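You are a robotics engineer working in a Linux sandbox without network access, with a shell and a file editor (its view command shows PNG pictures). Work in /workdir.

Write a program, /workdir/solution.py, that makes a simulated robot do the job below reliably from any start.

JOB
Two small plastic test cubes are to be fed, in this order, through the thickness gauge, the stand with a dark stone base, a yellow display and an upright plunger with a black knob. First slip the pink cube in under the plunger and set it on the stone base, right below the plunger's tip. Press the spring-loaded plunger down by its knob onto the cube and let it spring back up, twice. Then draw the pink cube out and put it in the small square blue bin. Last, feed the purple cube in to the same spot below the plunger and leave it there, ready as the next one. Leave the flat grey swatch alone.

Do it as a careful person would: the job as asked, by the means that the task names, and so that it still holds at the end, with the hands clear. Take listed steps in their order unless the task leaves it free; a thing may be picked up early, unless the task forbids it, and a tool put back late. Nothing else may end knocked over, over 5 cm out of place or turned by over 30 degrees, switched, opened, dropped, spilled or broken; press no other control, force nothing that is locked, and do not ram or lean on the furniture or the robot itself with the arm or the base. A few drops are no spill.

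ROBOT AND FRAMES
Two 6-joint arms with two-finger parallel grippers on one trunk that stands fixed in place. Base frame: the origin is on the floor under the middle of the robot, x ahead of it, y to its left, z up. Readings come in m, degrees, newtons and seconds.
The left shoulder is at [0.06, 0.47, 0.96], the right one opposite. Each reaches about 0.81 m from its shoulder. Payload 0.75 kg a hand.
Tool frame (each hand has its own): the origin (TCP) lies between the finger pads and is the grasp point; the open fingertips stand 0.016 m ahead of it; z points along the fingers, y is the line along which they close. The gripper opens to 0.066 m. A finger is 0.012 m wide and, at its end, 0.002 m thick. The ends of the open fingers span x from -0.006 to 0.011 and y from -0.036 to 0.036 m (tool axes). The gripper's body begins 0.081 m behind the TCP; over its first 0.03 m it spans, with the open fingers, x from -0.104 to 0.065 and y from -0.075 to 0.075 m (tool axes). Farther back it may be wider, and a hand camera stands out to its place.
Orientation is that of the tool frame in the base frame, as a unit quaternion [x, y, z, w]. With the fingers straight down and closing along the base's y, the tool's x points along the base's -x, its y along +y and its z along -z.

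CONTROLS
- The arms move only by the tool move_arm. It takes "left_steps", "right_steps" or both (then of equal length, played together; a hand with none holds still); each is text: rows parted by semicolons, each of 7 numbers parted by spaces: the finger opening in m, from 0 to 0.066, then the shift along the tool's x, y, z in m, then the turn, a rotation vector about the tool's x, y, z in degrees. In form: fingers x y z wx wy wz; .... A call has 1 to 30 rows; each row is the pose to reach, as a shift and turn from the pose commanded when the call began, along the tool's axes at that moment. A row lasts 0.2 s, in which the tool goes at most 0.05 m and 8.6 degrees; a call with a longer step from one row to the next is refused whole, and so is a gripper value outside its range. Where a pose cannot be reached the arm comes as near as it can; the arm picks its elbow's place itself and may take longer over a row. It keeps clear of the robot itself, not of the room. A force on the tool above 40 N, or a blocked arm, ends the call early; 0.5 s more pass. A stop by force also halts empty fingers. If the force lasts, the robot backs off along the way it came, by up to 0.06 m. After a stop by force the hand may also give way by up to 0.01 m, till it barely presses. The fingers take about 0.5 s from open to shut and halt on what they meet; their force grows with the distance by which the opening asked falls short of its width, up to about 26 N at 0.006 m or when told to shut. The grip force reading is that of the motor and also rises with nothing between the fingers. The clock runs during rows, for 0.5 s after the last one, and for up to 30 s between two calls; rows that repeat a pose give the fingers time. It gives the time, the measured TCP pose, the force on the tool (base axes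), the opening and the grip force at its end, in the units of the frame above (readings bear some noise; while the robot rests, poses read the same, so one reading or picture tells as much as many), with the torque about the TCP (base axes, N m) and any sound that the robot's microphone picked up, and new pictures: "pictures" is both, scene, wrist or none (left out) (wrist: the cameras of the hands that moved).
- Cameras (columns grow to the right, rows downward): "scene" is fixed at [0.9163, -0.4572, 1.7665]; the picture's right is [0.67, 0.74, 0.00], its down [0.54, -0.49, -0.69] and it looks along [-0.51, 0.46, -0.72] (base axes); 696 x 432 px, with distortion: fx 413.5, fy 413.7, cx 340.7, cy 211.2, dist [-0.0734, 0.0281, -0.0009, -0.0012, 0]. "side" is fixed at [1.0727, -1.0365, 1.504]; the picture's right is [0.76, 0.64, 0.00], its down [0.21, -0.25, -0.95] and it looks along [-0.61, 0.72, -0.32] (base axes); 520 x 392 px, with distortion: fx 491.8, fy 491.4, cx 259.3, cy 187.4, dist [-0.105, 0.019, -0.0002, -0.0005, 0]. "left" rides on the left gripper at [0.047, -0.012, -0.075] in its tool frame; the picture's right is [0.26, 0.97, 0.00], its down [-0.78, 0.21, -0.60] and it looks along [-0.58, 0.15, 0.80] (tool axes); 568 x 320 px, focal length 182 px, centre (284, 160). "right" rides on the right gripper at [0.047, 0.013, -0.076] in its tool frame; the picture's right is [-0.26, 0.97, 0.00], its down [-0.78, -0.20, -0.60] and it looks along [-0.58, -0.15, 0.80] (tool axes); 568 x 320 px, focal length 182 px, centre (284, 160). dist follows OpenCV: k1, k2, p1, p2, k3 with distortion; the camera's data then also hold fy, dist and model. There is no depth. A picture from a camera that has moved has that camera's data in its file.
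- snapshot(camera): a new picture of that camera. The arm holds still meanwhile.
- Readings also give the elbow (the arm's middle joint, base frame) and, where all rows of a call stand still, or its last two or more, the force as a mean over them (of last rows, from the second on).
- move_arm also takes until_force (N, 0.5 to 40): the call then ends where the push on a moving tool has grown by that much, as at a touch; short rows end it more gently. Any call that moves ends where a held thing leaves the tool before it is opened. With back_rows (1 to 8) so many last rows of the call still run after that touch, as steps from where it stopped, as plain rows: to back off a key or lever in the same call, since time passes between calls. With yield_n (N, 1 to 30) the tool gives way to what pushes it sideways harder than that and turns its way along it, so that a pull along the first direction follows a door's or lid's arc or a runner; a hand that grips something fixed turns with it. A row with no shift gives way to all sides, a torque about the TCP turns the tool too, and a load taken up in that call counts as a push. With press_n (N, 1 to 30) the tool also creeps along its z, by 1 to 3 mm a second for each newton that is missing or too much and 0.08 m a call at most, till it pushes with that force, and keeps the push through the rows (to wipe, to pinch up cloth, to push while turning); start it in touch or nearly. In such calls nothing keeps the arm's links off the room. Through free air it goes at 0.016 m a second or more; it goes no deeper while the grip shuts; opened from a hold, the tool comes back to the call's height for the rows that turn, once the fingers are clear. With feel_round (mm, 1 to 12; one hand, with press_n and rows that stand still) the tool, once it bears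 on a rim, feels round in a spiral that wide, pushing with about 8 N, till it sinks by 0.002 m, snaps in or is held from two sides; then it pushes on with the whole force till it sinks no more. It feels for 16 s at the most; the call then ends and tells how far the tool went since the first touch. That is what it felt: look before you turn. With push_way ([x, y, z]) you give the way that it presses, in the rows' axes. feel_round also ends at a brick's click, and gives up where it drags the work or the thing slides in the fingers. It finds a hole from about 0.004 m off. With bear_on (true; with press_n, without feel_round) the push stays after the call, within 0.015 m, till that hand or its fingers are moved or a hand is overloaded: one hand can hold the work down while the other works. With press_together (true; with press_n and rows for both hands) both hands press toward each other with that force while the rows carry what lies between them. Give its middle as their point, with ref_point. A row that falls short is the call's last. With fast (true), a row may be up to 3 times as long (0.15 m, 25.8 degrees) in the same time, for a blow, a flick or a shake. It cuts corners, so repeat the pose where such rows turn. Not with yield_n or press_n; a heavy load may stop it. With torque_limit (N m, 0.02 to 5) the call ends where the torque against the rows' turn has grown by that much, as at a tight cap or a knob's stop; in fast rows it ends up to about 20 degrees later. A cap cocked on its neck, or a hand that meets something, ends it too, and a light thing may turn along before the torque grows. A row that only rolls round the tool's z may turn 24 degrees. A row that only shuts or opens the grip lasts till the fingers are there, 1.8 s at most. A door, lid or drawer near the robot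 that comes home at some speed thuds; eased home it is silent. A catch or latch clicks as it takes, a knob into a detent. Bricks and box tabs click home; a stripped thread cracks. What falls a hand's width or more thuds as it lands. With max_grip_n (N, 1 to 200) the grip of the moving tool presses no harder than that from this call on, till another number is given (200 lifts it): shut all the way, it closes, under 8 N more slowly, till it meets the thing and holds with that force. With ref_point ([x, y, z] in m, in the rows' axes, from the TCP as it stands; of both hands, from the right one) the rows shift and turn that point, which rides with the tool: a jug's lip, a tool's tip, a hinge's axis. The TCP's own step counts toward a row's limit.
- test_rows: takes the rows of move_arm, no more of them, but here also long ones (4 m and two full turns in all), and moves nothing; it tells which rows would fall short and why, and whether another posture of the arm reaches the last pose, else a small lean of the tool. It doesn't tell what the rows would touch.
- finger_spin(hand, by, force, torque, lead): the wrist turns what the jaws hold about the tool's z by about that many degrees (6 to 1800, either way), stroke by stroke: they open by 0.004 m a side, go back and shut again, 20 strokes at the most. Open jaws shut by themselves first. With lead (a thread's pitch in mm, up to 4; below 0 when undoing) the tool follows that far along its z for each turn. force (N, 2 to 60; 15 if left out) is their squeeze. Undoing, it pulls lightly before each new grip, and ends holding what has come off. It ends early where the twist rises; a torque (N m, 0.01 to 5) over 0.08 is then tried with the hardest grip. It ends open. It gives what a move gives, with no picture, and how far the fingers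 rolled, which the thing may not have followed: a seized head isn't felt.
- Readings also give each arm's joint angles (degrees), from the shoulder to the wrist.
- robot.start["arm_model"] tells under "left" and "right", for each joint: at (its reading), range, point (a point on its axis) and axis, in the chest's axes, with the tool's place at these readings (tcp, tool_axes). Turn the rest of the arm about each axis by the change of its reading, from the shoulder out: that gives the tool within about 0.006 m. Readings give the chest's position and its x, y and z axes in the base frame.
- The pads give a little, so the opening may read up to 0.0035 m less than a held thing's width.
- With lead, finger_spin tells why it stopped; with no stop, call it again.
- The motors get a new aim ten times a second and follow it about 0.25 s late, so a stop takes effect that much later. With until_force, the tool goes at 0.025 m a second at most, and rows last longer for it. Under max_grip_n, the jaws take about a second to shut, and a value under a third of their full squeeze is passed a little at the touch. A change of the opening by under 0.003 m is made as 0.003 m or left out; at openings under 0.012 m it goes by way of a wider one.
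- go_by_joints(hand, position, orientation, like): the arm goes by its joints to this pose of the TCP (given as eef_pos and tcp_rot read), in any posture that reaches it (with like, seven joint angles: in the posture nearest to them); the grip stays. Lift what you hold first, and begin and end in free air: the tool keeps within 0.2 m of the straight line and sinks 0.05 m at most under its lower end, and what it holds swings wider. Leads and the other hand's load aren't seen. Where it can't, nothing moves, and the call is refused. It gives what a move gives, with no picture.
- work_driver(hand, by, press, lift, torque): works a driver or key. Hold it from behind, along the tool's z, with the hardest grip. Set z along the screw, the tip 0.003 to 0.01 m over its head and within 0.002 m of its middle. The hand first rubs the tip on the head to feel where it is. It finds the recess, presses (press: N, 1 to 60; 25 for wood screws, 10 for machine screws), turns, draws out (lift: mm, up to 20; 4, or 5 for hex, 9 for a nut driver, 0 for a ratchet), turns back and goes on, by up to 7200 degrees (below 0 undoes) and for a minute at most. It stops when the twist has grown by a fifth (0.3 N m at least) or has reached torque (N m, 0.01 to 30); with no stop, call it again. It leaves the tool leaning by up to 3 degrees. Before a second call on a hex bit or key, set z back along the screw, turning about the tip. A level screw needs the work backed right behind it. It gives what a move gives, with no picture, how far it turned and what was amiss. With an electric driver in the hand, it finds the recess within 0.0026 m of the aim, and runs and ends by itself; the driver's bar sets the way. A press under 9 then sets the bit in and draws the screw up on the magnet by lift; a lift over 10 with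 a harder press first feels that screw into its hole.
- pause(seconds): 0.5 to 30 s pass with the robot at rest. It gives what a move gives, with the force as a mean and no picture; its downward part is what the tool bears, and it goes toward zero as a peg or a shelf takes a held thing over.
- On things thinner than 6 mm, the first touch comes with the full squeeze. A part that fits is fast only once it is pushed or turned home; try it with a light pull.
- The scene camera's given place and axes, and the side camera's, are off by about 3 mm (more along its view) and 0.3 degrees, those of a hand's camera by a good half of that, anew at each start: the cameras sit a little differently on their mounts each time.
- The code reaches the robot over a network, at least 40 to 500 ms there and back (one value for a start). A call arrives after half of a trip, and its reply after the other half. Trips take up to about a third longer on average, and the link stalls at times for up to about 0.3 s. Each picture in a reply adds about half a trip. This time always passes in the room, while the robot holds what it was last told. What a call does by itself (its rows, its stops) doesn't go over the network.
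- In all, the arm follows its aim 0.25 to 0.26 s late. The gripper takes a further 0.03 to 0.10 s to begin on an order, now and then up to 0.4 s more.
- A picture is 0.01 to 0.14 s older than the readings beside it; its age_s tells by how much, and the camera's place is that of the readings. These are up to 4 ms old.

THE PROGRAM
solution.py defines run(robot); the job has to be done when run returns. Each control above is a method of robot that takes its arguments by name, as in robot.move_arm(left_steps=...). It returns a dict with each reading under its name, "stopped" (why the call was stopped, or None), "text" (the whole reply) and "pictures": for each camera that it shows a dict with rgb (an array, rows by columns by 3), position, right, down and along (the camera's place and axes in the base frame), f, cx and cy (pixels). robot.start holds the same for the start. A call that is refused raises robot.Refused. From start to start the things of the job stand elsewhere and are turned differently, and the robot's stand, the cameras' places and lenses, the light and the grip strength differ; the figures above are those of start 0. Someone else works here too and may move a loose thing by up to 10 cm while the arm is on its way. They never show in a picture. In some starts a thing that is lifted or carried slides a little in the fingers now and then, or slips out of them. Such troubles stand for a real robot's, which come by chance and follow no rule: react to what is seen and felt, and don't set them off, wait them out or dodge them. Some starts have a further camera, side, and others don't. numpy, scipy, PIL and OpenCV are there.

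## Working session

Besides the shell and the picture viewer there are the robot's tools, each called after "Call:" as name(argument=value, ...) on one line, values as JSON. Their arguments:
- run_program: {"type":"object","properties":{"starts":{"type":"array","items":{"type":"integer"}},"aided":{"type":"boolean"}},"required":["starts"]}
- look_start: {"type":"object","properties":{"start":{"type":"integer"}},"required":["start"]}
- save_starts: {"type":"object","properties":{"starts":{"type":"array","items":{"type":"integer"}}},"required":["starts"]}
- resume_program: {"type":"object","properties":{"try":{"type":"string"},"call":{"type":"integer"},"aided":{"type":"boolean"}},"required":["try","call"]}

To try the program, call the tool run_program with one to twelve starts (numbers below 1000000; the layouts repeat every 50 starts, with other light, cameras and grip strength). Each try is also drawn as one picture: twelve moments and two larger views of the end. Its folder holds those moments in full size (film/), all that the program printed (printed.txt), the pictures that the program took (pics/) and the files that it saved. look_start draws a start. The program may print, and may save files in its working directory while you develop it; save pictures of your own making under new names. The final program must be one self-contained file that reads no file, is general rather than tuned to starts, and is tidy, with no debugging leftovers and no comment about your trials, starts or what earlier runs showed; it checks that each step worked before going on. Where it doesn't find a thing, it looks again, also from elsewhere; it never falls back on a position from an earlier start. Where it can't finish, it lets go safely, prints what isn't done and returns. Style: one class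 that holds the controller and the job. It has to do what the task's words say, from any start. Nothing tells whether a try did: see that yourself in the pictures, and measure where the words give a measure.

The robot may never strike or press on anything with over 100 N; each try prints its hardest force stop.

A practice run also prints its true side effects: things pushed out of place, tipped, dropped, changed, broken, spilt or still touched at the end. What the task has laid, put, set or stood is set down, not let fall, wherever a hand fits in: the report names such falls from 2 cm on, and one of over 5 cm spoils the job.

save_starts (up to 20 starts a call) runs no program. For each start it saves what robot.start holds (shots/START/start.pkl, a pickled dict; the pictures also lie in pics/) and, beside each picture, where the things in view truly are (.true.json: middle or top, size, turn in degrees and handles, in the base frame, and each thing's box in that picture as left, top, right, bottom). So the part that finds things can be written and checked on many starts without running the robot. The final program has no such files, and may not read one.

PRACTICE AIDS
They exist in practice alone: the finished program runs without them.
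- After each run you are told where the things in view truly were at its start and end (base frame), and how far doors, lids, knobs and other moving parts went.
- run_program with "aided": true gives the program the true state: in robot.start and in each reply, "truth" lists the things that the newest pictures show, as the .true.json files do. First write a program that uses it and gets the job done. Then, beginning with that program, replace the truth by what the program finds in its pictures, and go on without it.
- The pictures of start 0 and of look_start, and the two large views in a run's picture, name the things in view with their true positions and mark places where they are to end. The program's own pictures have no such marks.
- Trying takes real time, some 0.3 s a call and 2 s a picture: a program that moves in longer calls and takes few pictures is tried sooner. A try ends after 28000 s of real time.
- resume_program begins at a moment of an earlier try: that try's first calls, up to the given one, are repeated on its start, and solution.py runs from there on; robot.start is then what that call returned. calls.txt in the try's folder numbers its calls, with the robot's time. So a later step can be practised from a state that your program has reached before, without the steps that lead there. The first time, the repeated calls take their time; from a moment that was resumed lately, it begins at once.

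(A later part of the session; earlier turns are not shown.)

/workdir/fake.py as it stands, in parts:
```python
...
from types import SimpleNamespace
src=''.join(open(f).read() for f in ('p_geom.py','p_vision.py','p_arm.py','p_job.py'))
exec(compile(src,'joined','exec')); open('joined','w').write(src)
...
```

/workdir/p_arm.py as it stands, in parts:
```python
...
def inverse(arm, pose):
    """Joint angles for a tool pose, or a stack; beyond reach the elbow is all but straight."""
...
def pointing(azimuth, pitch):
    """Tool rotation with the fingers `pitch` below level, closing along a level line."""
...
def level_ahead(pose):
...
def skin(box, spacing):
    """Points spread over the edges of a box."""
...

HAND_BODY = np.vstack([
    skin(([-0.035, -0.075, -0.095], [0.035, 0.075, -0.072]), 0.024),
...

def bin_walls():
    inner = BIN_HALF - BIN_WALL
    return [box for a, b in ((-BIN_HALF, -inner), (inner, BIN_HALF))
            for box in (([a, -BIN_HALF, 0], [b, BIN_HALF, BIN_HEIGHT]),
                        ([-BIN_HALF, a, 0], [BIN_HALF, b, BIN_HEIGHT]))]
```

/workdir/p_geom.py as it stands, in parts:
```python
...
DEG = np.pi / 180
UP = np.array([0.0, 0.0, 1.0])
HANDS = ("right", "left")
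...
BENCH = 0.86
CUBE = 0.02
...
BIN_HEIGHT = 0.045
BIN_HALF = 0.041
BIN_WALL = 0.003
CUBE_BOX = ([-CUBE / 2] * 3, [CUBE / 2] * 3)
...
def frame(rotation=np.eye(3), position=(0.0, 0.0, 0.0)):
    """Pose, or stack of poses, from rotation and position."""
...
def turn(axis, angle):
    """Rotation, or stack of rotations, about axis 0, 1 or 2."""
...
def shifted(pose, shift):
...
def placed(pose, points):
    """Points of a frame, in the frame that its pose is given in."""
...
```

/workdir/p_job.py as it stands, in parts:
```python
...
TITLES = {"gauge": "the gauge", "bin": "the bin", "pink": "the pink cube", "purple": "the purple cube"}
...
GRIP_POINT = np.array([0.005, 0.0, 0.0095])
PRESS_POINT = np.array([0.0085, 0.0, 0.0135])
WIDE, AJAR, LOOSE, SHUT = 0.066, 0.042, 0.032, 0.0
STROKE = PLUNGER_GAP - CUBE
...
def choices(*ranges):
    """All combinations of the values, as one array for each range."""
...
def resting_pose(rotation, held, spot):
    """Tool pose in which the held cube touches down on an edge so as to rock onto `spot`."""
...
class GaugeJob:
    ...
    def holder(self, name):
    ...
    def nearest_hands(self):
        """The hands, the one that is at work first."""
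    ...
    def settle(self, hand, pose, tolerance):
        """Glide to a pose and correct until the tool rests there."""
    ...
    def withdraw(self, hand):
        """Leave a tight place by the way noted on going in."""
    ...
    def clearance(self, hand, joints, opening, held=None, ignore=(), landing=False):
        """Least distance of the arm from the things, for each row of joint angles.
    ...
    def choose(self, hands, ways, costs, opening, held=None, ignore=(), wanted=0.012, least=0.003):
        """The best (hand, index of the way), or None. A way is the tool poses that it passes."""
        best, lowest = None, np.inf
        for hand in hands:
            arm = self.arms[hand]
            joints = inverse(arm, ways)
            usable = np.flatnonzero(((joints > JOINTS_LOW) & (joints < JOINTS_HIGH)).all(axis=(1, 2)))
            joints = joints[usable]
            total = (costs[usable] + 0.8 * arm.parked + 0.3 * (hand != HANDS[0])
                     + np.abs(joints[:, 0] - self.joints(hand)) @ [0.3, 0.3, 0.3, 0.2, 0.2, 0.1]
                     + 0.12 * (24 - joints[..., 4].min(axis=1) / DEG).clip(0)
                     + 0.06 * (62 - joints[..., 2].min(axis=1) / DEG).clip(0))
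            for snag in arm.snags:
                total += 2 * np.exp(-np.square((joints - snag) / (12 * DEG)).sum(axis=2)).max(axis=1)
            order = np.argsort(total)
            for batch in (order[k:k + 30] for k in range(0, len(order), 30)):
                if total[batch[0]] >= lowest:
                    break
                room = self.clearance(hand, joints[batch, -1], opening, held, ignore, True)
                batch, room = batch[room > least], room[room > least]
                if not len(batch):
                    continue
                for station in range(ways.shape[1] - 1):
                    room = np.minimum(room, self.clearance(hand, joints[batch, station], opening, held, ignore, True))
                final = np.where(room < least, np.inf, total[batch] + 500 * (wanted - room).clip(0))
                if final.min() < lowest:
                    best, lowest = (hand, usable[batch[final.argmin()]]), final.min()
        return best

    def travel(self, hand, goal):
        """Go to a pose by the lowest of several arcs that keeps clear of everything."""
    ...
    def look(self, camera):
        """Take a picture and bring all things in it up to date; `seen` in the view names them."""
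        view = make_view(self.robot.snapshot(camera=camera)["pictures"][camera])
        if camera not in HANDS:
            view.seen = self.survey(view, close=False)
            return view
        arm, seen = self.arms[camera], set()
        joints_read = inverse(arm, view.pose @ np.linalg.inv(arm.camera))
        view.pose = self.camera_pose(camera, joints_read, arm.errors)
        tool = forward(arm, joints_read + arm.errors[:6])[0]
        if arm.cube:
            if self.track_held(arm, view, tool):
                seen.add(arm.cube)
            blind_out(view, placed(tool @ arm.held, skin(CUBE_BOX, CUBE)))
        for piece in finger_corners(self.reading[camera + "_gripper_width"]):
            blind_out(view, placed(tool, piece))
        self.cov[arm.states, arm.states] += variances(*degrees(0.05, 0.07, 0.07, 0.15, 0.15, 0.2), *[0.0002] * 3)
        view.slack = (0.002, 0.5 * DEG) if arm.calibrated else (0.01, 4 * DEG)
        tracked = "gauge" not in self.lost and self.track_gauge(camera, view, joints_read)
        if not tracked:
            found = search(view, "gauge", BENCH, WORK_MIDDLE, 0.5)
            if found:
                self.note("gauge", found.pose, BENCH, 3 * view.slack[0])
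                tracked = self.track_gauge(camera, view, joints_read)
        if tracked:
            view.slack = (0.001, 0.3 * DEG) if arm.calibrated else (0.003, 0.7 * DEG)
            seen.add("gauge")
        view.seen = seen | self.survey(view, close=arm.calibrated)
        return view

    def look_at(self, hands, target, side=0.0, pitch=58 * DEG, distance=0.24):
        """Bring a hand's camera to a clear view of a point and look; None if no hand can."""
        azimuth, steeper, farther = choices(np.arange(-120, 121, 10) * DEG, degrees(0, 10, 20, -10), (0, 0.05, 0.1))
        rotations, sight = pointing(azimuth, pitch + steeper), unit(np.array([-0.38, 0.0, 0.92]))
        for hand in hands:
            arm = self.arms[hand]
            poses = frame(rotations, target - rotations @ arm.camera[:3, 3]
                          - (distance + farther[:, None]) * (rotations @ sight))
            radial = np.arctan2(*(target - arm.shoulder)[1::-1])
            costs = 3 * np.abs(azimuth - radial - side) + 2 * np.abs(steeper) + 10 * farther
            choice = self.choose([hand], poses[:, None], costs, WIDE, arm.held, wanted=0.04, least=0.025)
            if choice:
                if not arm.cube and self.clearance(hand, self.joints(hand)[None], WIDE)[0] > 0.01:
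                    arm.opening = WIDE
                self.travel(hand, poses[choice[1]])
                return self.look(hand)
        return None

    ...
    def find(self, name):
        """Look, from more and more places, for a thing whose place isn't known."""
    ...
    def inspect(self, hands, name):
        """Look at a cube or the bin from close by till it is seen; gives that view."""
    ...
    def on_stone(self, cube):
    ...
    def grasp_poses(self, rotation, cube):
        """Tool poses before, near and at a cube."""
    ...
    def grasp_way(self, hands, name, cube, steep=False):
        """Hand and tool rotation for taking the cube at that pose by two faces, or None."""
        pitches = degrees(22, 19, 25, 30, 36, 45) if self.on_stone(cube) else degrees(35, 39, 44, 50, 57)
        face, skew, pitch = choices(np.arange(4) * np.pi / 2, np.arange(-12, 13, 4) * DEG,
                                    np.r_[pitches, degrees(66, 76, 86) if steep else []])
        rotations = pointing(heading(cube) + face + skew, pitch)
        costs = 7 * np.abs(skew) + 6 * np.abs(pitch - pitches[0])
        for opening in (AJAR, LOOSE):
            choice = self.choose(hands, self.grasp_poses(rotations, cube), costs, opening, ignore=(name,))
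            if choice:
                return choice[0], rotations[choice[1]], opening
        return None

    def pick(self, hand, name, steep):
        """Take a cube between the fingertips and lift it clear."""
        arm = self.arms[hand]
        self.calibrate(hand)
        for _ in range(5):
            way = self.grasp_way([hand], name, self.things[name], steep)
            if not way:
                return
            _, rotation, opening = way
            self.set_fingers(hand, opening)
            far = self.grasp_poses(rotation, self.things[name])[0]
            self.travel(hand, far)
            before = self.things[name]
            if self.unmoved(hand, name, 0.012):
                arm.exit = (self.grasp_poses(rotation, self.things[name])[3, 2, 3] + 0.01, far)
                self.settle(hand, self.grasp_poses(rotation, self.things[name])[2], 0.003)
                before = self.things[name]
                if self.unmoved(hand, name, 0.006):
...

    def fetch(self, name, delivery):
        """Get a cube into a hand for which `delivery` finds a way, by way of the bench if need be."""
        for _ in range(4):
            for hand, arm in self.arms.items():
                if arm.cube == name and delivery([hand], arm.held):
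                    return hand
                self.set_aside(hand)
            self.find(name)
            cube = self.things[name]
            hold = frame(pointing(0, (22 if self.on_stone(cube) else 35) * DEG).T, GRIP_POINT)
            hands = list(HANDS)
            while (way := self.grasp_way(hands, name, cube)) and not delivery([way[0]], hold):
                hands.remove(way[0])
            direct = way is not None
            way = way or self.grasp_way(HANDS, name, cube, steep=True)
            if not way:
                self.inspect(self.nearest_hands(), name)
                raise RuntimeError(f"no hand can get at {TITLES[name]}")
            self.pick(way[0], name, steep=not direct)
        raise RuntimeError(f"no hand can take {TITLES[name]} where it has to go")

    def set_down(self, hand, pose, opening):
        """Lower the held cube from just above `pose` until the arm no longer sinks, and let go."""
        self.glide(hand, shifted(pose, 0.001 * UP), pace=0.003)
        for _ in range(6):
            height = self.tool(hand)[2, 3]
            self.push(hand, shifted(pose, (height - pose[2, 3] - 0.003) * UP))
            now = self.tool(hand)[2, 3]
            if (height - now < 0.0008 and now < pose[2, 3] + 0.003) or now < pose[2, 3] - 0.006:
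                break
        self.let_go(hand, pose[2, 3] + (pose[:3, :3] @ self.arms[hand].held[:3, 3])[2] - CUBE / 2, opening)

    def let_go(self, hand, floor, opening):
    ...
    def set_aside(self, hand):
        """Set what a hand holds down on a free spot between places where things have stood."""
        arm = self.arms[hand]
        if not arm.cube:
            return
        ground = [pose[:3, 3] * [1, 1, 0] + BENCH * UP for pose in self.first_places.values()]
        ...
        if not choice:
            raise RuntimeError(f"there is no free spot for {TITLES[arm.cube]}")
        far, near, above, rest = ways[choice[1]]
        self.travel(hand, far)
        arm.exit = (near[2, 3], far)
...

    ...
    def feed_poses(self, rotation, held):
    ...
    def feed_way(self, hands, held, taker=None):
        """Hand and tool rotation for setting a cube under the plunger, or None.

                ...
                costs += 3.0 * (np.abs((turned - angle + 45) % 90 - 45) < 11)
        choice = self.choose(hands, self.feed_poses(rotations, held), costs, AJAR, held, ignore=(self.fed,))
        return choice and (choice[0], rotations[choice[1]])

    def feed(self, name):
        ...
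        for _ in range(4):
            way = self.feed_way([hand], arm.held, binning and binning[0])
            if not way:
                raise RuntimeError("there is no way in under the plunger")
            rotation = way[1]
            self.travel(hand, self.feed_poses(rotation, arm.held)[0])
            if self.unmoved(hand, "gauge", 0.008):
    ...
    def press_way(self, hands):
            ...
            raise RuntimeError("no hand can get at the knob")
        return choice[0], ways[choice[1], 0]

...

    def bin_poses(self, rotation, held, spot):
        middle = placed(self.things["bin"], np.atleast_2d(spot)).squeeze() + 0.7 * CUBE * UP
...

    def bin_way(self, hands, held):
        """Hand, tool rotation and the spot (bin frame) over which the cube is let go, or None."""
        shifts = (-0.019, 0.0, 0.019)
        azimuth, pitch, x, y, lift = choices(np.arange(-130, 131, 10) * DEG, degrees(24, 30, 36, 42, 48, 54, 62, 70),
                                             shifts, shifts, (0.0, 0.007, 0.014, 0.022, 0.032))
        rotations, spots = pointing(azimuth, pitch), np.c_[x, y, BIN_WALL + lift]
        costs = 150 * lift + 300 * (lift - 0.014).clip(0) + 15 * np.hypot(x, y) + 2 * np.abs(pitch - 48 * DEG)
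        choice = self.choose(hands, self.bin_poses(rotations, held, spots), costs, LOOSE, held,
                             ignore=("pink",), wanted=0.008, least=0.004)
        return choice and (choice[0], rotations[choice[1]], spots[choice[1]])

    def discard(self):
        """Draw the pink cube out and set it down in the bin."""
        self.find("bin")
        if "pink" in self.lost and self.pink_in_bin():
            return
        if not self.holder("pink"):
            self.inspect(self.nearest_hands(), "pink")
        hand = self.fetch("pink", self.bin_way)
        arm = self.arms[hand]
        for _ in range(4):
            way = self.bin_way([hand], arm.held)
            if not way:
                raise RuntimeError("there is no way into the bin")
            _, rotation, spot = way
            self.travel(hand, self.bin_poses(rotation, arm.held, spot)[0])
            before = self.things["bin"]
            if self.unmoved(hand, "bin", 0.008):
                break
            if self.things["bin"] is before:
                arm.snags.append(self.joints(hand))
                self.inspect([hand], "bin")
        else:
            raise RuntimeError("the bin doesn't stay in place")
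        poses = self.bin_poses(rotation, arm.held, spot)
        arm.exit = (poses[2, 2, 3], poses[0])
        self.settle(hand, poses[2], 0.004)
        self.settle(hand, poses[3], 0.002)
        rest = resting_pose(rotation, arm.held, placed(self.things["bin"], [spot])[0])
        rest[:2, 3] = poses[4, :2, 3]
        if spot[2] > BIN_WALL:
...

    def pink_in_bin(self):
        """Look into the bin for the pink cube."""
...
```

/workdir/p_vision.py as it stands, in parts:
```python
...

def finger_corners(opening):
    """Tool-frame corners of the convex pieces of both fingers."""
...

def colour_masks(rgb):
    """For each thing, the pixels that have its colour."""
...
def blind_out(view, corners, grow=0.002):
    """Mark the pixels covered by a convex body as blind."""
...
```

```bash
cd /workdir && python3 - <<'E'
import re
s=open('p_vision.py').read()
a=s.index('def finger_corners'); b=s.index('def colour_masks')
s=s[:a]+s[b:]
open('p_vision.py','w').write(s)

s=open('p_arm.py').read()
a=s.index('HAND_BODY ='); b=s.index('def bin_walls')
s=s[:a]+'''# A finger's cross-sections in the tool frame: z, then the range of x and of y from the pad.
FINGER = np.array([[-0.075, -0.028, 0.028, 0.009, 0.042], [-0.064, -0.028, 0.028, 0.009, 0.042],
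                   [-0.058, -0.028, 0.028, 0.007, 0.027], [-0.048, -0.028, 0.028, 0.007, 0.027],
                   [-0.037, -0.023, 0.02, 0.006, 0.022], [0.016, -0.002, 0.009, 0.0, 0.002]])
HAND_BODY = np.vstack([
    skin(([-0.035, -0.075, -0.095], [0.035, 0.075, -0.072]), 0.02),
    skin(([-0.04, -0.035, -0.165], [0.03, 0.035, -0.095]), 0.035),
    skin(([0.04, -0.026, -0.097], [0.065, 0.026, -0.078]), 0.011),
    placed(frame(turn(1, 25 * DEG), [-0.104, 0.0, -0.094]), skin(([0, -0.023, -0.024], [0.06, 0.023, 0]), 0.016)),
])


def finger_sections(opening, depths):
    """Tool-frame corners of the fingers' cross-sections: (finger, section, corner, xyz)."""
    x_low, x_high, y_low, y_high = (np.interp(depths, FINGER[:, 0], column) for column in FINGER.T[1:])
    corners = np.stack([np.c_[x, y + opening / 2, depths] for x in (x_low, x_high) for y in (y_low, y_high)], axis=1)
    return np.stack([corners, corners * [1, -1, 1]])


def hand_points(opening, held):
    """Points on the hand, and on the cube at pose `held` in it, in the tool frame."""
    fingers = finger_sections(opening, np.linspace(-0.075, 0.016, 19)).reshape(-1, 3)
    cube = [] if held is None else [placed(held, skin(CUBE_BOX, CUBE / 2))]
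    return np.vstack([fingers, HAND_BODY] + cube)


'''+s[b:]
open('p_arm.py','w').write(s)

s=open('p_job.py').read()
s=s.replace('''        for piece in finger_corners(self.reading[camera + "_gripper_width"]):
            blind_out(view, placed(tool, piece))
''','''        for finger in finger_sections(self.reading[camera + "_gripper_width"], FINGER[:, 0]):
            for first in range(len(FINGER) - 1):
                blind_out(view, placed(tool, finger[first:first + 2].reshape(-1, 3)))
''')
s=s.replace("0.066, 0.042, 0.032, 0.0","0.066, 0.042, 0.028, 0.0")
s=s.replace('''"""The best (hand, index of the way), or None. A way is the tool poses that it passes."""''','''"""The best choice (hand, index, poses, cost), or None. A way is the tool poses that it passes."""''')
s=s.replace('''                    best, lowest = (hand, usable[batch[final.argmin()]]), final.min()
''','''                    index, lowest = usable[batch[final.argmin()]], final.min()
                    best = SimpleNamespace(hand=hand, index=index, poses=ways[index], cost=lowest,
                                           rotation=ways[index, -1, :3, :3], opening=opening)
''')
s=s.replace('"""The best choice (hand, index, poses, cost), or None. A way is the tool poses that it passes."""','"""The best hand and way, or None. A way is given by the tool poses that it passes."""')
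s=s.replace("self.travel(hand, poses[choice[1]])","self.travel(hand, choice.poses[0])")
s=s.replace('''        for opening in (AJAR, LOOSE):
            choice = self.choose(hands, self.grasp_poses(rotations, cube), costs, opening, ignore=(name,))
            if choice:
                return choice[0], rotations[choice[1]], opening
        return None
''','''        ways = self.grasp_poses(rotations, cube)
        return self.choose(hands, ways, costs, AJAR, ignore=(name,)) or self.choose(
            hands, ways, costs, NARROW, ignore=(name,))
''').replace('"""Hand and tool rotation for taking the cube at that pose by two faces, or None."""','"""The best way to take a cube at that pose by two of its faces, or None."""')
s=s.replace("WIDE, AJAR, LOOSE, SHUT = 0.066, 0.042, 0.028, 0.0","WIDE, AJAR, NARROW, LOOSE, SHUT = 0.066, 0.042, 0.033, 0.028, 0.0")
s=s.replace('''            if not way:
                return
            _, rotation, opening = way
''','''            if not way:
                return
            rotation, opening = way.rotation, way.opening
''')
a=s.index('    def fetch('); b=s.index('    def set_down(')
s=s[:a]+'''    def fetch(self, name, delivery):
        """Get a cube into a hand for which `delivery` finds a way, by way of the bench if need be."""
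        for _ in range(4):
            for hand, arm in self.arms.items():
                if arm.cube == name and delivery([hand], arm.held):
                    return hand
                self.set_aside(hand)
            self.find(name)
            cube = self.things[name]
            hold = frame(pointing(0, (22 if self.on_stone(cube) else 35) * DEG).T, GRIP_POINT)
            costs = {way.hand: way.cost for hand in HANDS if (way := delivery([hand], hold))}
            able = [hand for hand in costs if costs[hand] < min(costs.values()) + 4]
            if not able:
                break
            if way := self.grasp_way(able, name, cube):
                self.pick(way.hand, name, steep=False)
            elif way := self.grasp_way(HANDS, name, cube, steep=True):
                self.pick(way.hand, name, steep=True)
                self.set_aside(way.hand)
            else:
                self.inspect(self.nearest_hands(), name)
        raise RuntimeError(f"no hand can take {TITLES[name]} where it has to go")

'''+s[b:]
s=s.replace("far, near, above, rest = ways[choice[1]]","far, near, above, rest = choice.poses")
s=s.replace('''        choice = self.choose(hands, self.feed_poses(rotations, held), costs, AJAR, held, ignore=(self.fed,))
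        return choice and (choice[0], rotations[choice[1]])
''','''        return self.choose(hands, self.feed_poses(rotations, held), costs, AJAR, held, ignore=(self.fed,))
''').replace('"""Hand and tool rotation for setting a cube under the plunger, or None.','"""The best way to set a held cube under the plunger, or None.')
s=s.replace("binning and binning[0])","binning and binning.hand)").replace("            rotation = way[1]\n","            rotation = way.rotation\n")
s=s.replace("return choice[0], ways[choice[1], 0]","return choice.hand, choice.poses[0]")
a=s.index('    def bin_poses('); b=s.index('    def pink_in_bin(')
s=s[:a]+'''    def bin_way(self, hands, held):
        """The best way to bring a held cube down in the bin, as low as the rim lets the hand; or None."""
        tray, shifts = self.things["bin"], np.linspace(-0.02, 0.02, 5)
        azimuth, pitch, x, y = choices(np.arange(-130, 131, 7.5) * DEG, np.arange(20, 69, 4) * DEG, shifts, shifts)
        rests = resting_pose(pointing(azimuth, pitch), held, placed(tray, np.c_[x, y, np.full(len(x), BIN_FLOOR)]))
        near = np.any([np.linalg.norm(rests[:, :3, 3] - self.arms[hand].tool * rests[:, :3, 2]
                                      - self.arms[hand].shoulder, axis=1) < 0.61 for hand in hands], axis=0)
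        rests, shell = rests[near], hand_points(LOOSE, held)
        points = placed(np.linalg.inv(tray) @ rests, shell[(shell[:, 0] > 0) & (shell[:, 2] > -0.1)])
        over_wall = np.abs(np.abs(points[..., :2]).max(axis=2) - BIN_HALF + BIN_WALL / 2) < BIN_WALL / 2 + 0.005
        lifts = np.where(over_wall, BIN_HEIGHT + 0.004 - points[..., 2], 0.0).max(axis=1).clip(0)
        rests, rise = shifted(rests, lifts[:, None] * UP), (BIN_HEIGHT + 0.008 - lifts)[:, None] * UP
        costs = (np.where(lifts < 0.044, 120 * lifts + 300 * (lifts - 0.013).clip(0), np.inf)
                 + (25 * np.hypot(x, y) + 2 * np.abs(pitch - 52 * DEG))[near])
        for back in (0.07, 0.0):
            above = shifted(rests, rise)
            far = shifted(above, 0.005 * UP - back * level_ahead(rests))
            ways = np.stack([far, shifted(above, (far - above)[:, :3, 3] / 2), above, rests], axis=1)
            way = self.choose(hands, ways, costs, LOOSE, held, ignore=("pink", "bin"), wanted=0.012, least=0.005)
            if way and self.clearance(way.hand, inverse(self.arms[way.hand], way.poses[:3]), LOOSE, held,
                                      ("pink",)).min() > 0.003:
                way.lift = lifts[way.index]
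                return way
        return None

    def discard(self):
        """Draw the pink cube out and set it down in the bin."""
        self.find("bin")
        if "pink" in self.lost and self.pink_in_bin():
            return
        if not self.holder("pink"):
            self.inspect(self.nearest_hands(), "pink")
        hand = self.fetch("pink", self.bin_way)
        arm = self.arms[hand]
        for _ in range(4):
            self.find("bin")
            tray, held, way = self.things["bin"], arm.held, self.bin_way([hand], arm.held)
            if not way:
                raise RuntimeError("there is no way into the bin")
            self.travel(hand, way.poses[0])
            seen = self.look(hand).seen
            if self.as_planned("bin", tray, 0.008):
                arm.exit = (way.poses[2, 2, 3], way.poses[0])
                self.settle(hand, way.poses[2], 0.004)
                seen |= self.look(hand).seen
                if "bin" in seen and self.as_planned("bin", tray, 0.008) and as_held(arm.held, held):
                    break
                self.withdraw(hand)
            if "bin" not in seen:
                self.inspect([hand], "bin")
        else:
            raise RuntimeError("the bin doesn't stay in place")
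        rest = shifted(way.poses[3], (self.things["bin"] - tray)[:3, 3])
        self.settle(hand, shifted(rest, 0.012 * UP), 0.002)
        if way.lift > 0.002:
            self.settle(hand, rest, 0.002)
            self.let_go(hand, BENCH + BIN_FLOOR, LOOSE)
        else:
            self.set_down(hand, rest, LOOSE)
        self.lost.add("pink")
        if not self.pink_in_bin():
            raise RuntimeError("the pink cube isn't seen in the bin")

'''+s[b:]
open('p_job.py','w').write(s)
E
grep -n "unmoved" p_job.py
```

```text
509:    def unmoved(self, hand, name, tolerance):
565:            if self.unmoved(hand, name, 0.012):
569:                if self.unmoved(hand, name, 0.006):
688:            if self.unmoved(hand, "gauge", 0.008):
692:                if self.unmoved(hand, "gauge", 0.004):
```

```bash
cd /workdir && wc -l p_*.py && cat p_geom.py && cat p_arm.py
```

```text
  111 p_arm.py
   50 p_dbg.py
  105 p_geom.py
  889 p_job.py
  324 p_vision.py
 1479 total
"""Feed two test cubes through a thickness gauge with a two-armed robot.

The things are found by fitting edge models to the pictures. Every hand picture
of the gauge also refines the arm's joint offsets, so that the hand can be put
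where it is wanted although its readings are several degrees off.

Poses are 4 x 4 matrices in the base frame; lengths are in m, angles in radians.
"""
from functools import partial
from itertools import chain, combinations, product
from types import SimpleNamespace

import cv2
import numpy as np
from scipy.ndimage import gaussian_filter1d
from scipy.spatial.transform import Rotation

DEG = np.pi / 180
UP = np.array([0.0, 0.0, 1.0])
HANDS = ("right", "left")

# The things, each in its own frame. The gauge's origin is on the stone under
# the plunger's tip, with x toward the column and z up. Boxes are (low, high).
BENCH = 0.86
CUBE = 0.02
STONE_HEIGHT = 0.031
BIN_HEIGHT = 0.045
BIN_HALF = 0.041
BIN_WALL = 0.003
CUBE_BOX = ([-CUBE / 2] * 3, [CUBE / 2] * 3)
BIN_BOX = ([-BIN_HALF, -BIN_HALF, 0.0], [BIN_HALF, BIN_HALF, BIN_HEIGHT])
PLUNGER_GAP = 0.055
KNOB_TOP = 0.249
GAUGE_PARTS = {
    "stone": ([-0.05, -0.055, -0.029], [0.09, 0.055, 0.0]),
    "display": ([-0.0342, -0.036, 0.107], [-0.0062, 0.036, 0.1717]),
    "button": ([-0.047, -0.01, 0.112], [-0.03, 0.01, 0.132]),
    "sleeve": ([-0.007, -0.009, 0.111], [0.009, 0.009, 0.169]),
    "bracket": ([0.009, -0.0136, 0.1325], [0.08, 0.0136, 0.156]),
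    "column": ([0.0546, -0.011, 0.0], [0.0766, 0.011, 0.1915]),
    "plunger": ([-0.0038, -0.0038, 0.056], [0.0038, 0.0038, 0.238]),
    "knob": ([-0.0128, -0.0128, 0.238], [0.0128, 0.0128, KNOB_TOP]),
}
SOLIDS = {"gauge": [GAUGE_PARTS[part] for part in ("stone", "display", "column")],
          "bin": [BIN_BOX], "pink": [CUBE_BOX], "purple": [CUBE_BOX]}
SCREEN = SimpleNamespace(x=-0.0364, half=0.0321, low=0.1397, high=0.1635, bezel=0.0027)


# ---------------------------------------------------------------- geometry

def frame(rotation=np.eye(3), position=(0.0, 0.0, 0.0)):
    """Pose, or stack of poses, from rotation and position."""
    pose = np.zeros(np.broadcast_shapes(np.shape(rotation)[:-2], np.shape(position)[:-1]) + (4, 4))
    pose[..., :3, :3], pose[..., :3, 3], pose[..., 3, 3] = rotation, position, 1.0
    return pose


def turn(axis, angle):
    """Rotation, or stack of rotations, about axis 0, 1 or 2."""
    b, c = (axis + 1) % 3, (axis + 2) % 3
    rotation = np.zeros(np.shape(angle) + (3, 3))
    rotation[..., axis, axis] = 1.0
    rotation[..., b, b] = rotation[..., c, c] = np.cos(angle)
    rotation[..., c, b], rotation[..., b, c] = np.sin(angle), -np.sin(angle)
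    return rotation


def nudged(pose, step):
    """The pose after a shift and a turn along its own axes."""
    return pose @ frame(Rotation.from_rotvec(step[3:]).as_matrix(), step[:3])


def step_between(first, second):
    """The shift and turn that `nudged` needs to take `first` to `second`."""
    change = np.linalg.inv(first) @ second
    return np.r_[change[:3, 3], Rotation.from_matrix(change[:3, :3]).as_rotvec()]


def shifted(pose, shift):
    return frame(pose[..., :3, :3], pose[..., :3, 3] + shift)


def placed(pose, points):
    """Points of a frame, in the frame that its pose is given in."""
    return np.asarray(points) @ np.swapaxes(pose[..., :3, :3], -1, -2) + pose[..., None, :3, 3]


def local(pose, points):
    return (points - pose[:3, 3]) @ pose[:3, :3]


def heading(pose):
    return np.arctan2(pose[1, 0], pose[0, 0])


def unit(vectors):
    return vectors / np.maximum(np.linalg.norm(vectors, axis=-1, keepdims=True), 1e-12)


def box_distance(points, box):
    """Signed distance of points from a box."""
    beyond = np.maximum(np.subtract(box[0], points), np.subtract(points, box[1]))
    return np.linalg.norm(np.maximum(beyond, 0), axis=-1) + np.minimum(beyond.max(-1), 0)


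# --------------------------------------------------------------------- arm

# Joints: waist, shoulder, elbow, forearm roll, wrist pitch, wrist roll. The limits keep
# off the ends of the ranges, the stretched elbow and the straight wrist.
JOINTS_LOW = np.array([-120, -70, 30, -168, 13, -168]) * DEG
JOINTS_HIGH = np.array([120, 66, 150, 168, 120, 168]) * DEG
LEVERS = np.array([0.6, 0.6, 0.45, 0.1, 0.2, 0.04])
LINK_TO_TOOL = turn(1, np.pi / 2)
# How far the command leads a joint that moves down its range (first row) or up it.
USUAL_LAG = np.array([[-0.18, -1.8, -0.4, -0.15, -0.3, -0.2], [0.18, 0.1, 0.2, 0.15, 0.25, 0.2]]) * DEG
LAG_RANGE = np.array([0.4, 1.6, 0.8, 1.0, 0.8, 1.0]) * DEG


def arm_geometry(start, hand):
    model = start["arm_model"][hand]
    shoulder, elbow, wrist = np.array(model["point"])[[1, 3, 5]]
    upper = elbow - shoulder
    return SimpleNamespace(
        shoulder=shoulder + start["chest position"], upper=np.linalg.norm(upper),
        fore=np.linalg.norm(wrist - elbow), tool=np.linalg.norm(model["tcp"] - wrist),
        lean=np.arctan2(np.hypot(*upper[:2]) * np.sign(upper[0]), upper[2]) - model["at"][1] * DEG)


def forward(arm, joints):
    """Tool pose, elbow and wrist centre for joint angles, or for a stack of them."""
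    q = np.moveaxis(joints, -1, 0)
    waist = turn(2, q[0])
    forearm = waist @ turn(1, q[1] + q[2] - np.pi / 2)
    elbow = arm.shoulder + arm.upper * (waist @ turn(1, q[1] + arm.lean))[..., 2]
    wrist = elbow + arm.fore * forearm[..., 0]
    rotation = forearm @ turn(0, q[3]) @ turn(1, q[4]) @ turn(0, q[5]) @ LINK_TO_TOOL
    return frame(rotation, wrist + arm.tool * rotation[..., 2]), elbow, wrist


def inverse(arm, pose):
    """Joint angles for a tool pose, or a stack; beyond reach the elbow is all but straight."""
    x, y, z = np.moveaxis(pose[..., :3, 3] - arm.tool * pose[..., :3, 2] - arm.shoulder, -1, 0)
    waist, rise = np.arctan2(y, x), np.arctan2(z, np.hypot(x, y))
    span = np.clip(np.sqrt(x * x + y * y + z * z), 0.1, 0.992 * (arm.upper + arm.fore))
    shoulder = (np.pi / 2 - arm.lean - rise
                - np.arccos((arm.upper ** 2 + span ** 2 - arm.fore ** 2) / (2 * arm.upper * span)))
    dip = np.arccos((arm.fore ** 2 + span ** 2 - arm.upper ** 2) / (2 * arm.fore * span)) - rise
    rest = np.swapaxes(turn(2, waist) @ turn(1, dip), -1, -2) @ pose[..., :3, :3] @ LINK_TO_TOOL.T
    return np.stack([waist, shoulder, dip + np.pi / 2 - shoulder,
                     np.arctan2(rest[..., 1, 0], -rest[..., 2, 0]), np.arccos(rest[..., 0, 0].clip(-1, 1)),
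                     np.arctan2(rest[..., 0, 1], rest[..., 0, 2])], axis=-1)


def paced(arm, path):
    """A joint path resampled into rows of even, moderate speed."""
    moves = np.linalg.norm(np.diff(forward(arm, path)[0][:, :3, 3], axis=0), axis=1)
    turns = np.abs(np.diff(path, axis=0)) / (np.array([3, 3, 4, 8, 5, 8]) * DEG)
    clock = np.r_[0, np.cumsum(np.maximum(moves / 0.025, turns.max(axis=1)) + 1e-6)]
    ticks = np.linspace(0, clock[-1], int(clock[-1]) + 2)[1:]
    return np.stack([np.interp(ticks, clock, joint) for joint in path.T], axis=1)


def pointing(azimuth, pitch):
    """Tool rotation with the fingers `pitch` below level, closing along a level line."""
    return turn(2, azimuth) @ turn(1, pitch) @ LINK_TO_TOOL


def holding_at(rotation, tool_point, target):
    """Tool pose with this rotation that brings a point of the tool to the target."""
    return frame(rotation, target - rotation @ np.asarray(tool_point))


def level_ahead(pose):
    return unit(pose[..., :3, 2] * [1, 1, 0])


def skin(box, spacing):
    """Points spread over the edges of a box."""
    grids = [np.linspace(a, b, int(np.ceil((b - a) / spacing)) + 1) for a, b in zip(*box)]
    points = np.array(list(product(*grids)))
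    return points[(np.isclose(points, box[0]) | np.isclose(points, box[1])).sum(axis=1) >= 2]


# A finger's cross-sections in the tool frame: z, then the range of x and of y from the pad.
FINGER = np.array([[-0.075, -0.028, 0.028, 0.009, 0.042], [-0.064, -0.028, 0.028, 0.009, 0.042],
                   [-0.058, -0.028, 0.028, 0.007, 0.027], [-0.048, -0.028, 0.028, 0.007, 0.027],
                   [-0.037, -0.023, 0.02, 0.006, 0.022], [0.016, -0.002, 0.009, 0.0, 0.002]])
HAND_BODY = np.vstack([
    skin(([-0.035, -0.075, -0.095], [0.035, 0.075, -0.072]), 0.02),
    skin(([-0.04, -0.035, -0.165], [0.03, 0.035, -0.095]), 0.035),
    skin(([0.04, -0.026, -0.097], [0.065, 0.026, -0.078]), 0.011),
    placed(frame(turn(1, 25 * DEG), [-0.104, 0.0, -0.094]), skin(([0, -0.023, -0.024], [0.06, 0.023, 0]), 0.016)),
])


def finger_sections(opening, depths):
    """Tool-frame corners of the fingers' cross-sections: (finger, section, corner, xyz)."""
    x_low, x_high, y_low, y_high = (np.interp(depths, FINGER[:, 0], column) for column in FINGER.T[1:])
    corners = np.stack([np.c_[x, y + opening / 2, depths] for x in (x_low, x_high) for y in (y_low, y_high)], axis=1)
    return np.stack([corners, corners * [1, -1, 1]])


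def hand_points(opening, held):
    """Points on the hand, and on the cube at pose `held` in it, in the tool frame."""
    fingers = finger_sections(opening, np.linspace(-0.075, 0.016, 19)).reshape(-1, 3)
    cube = [] if held is None else [placed(held, skin(CUBE_BOX, CUBE / 2))]
    return np.vstack([fingers, HAND_BODY] + cube)


def bin_walls():
    inner = BIN_HALF - BIN_WALL
    return [box for a, b in ((-BIN_HALF, -inner), (inner, BIN_HALF))
            for box in (([a, -BIN_HALF, 0], [b, BIN_HALF, BIN_HEIGHT]),
                        ([-BIN_HALF, a, 0], [BIN_HALF, b, BIN_HEIGHT]))]
```

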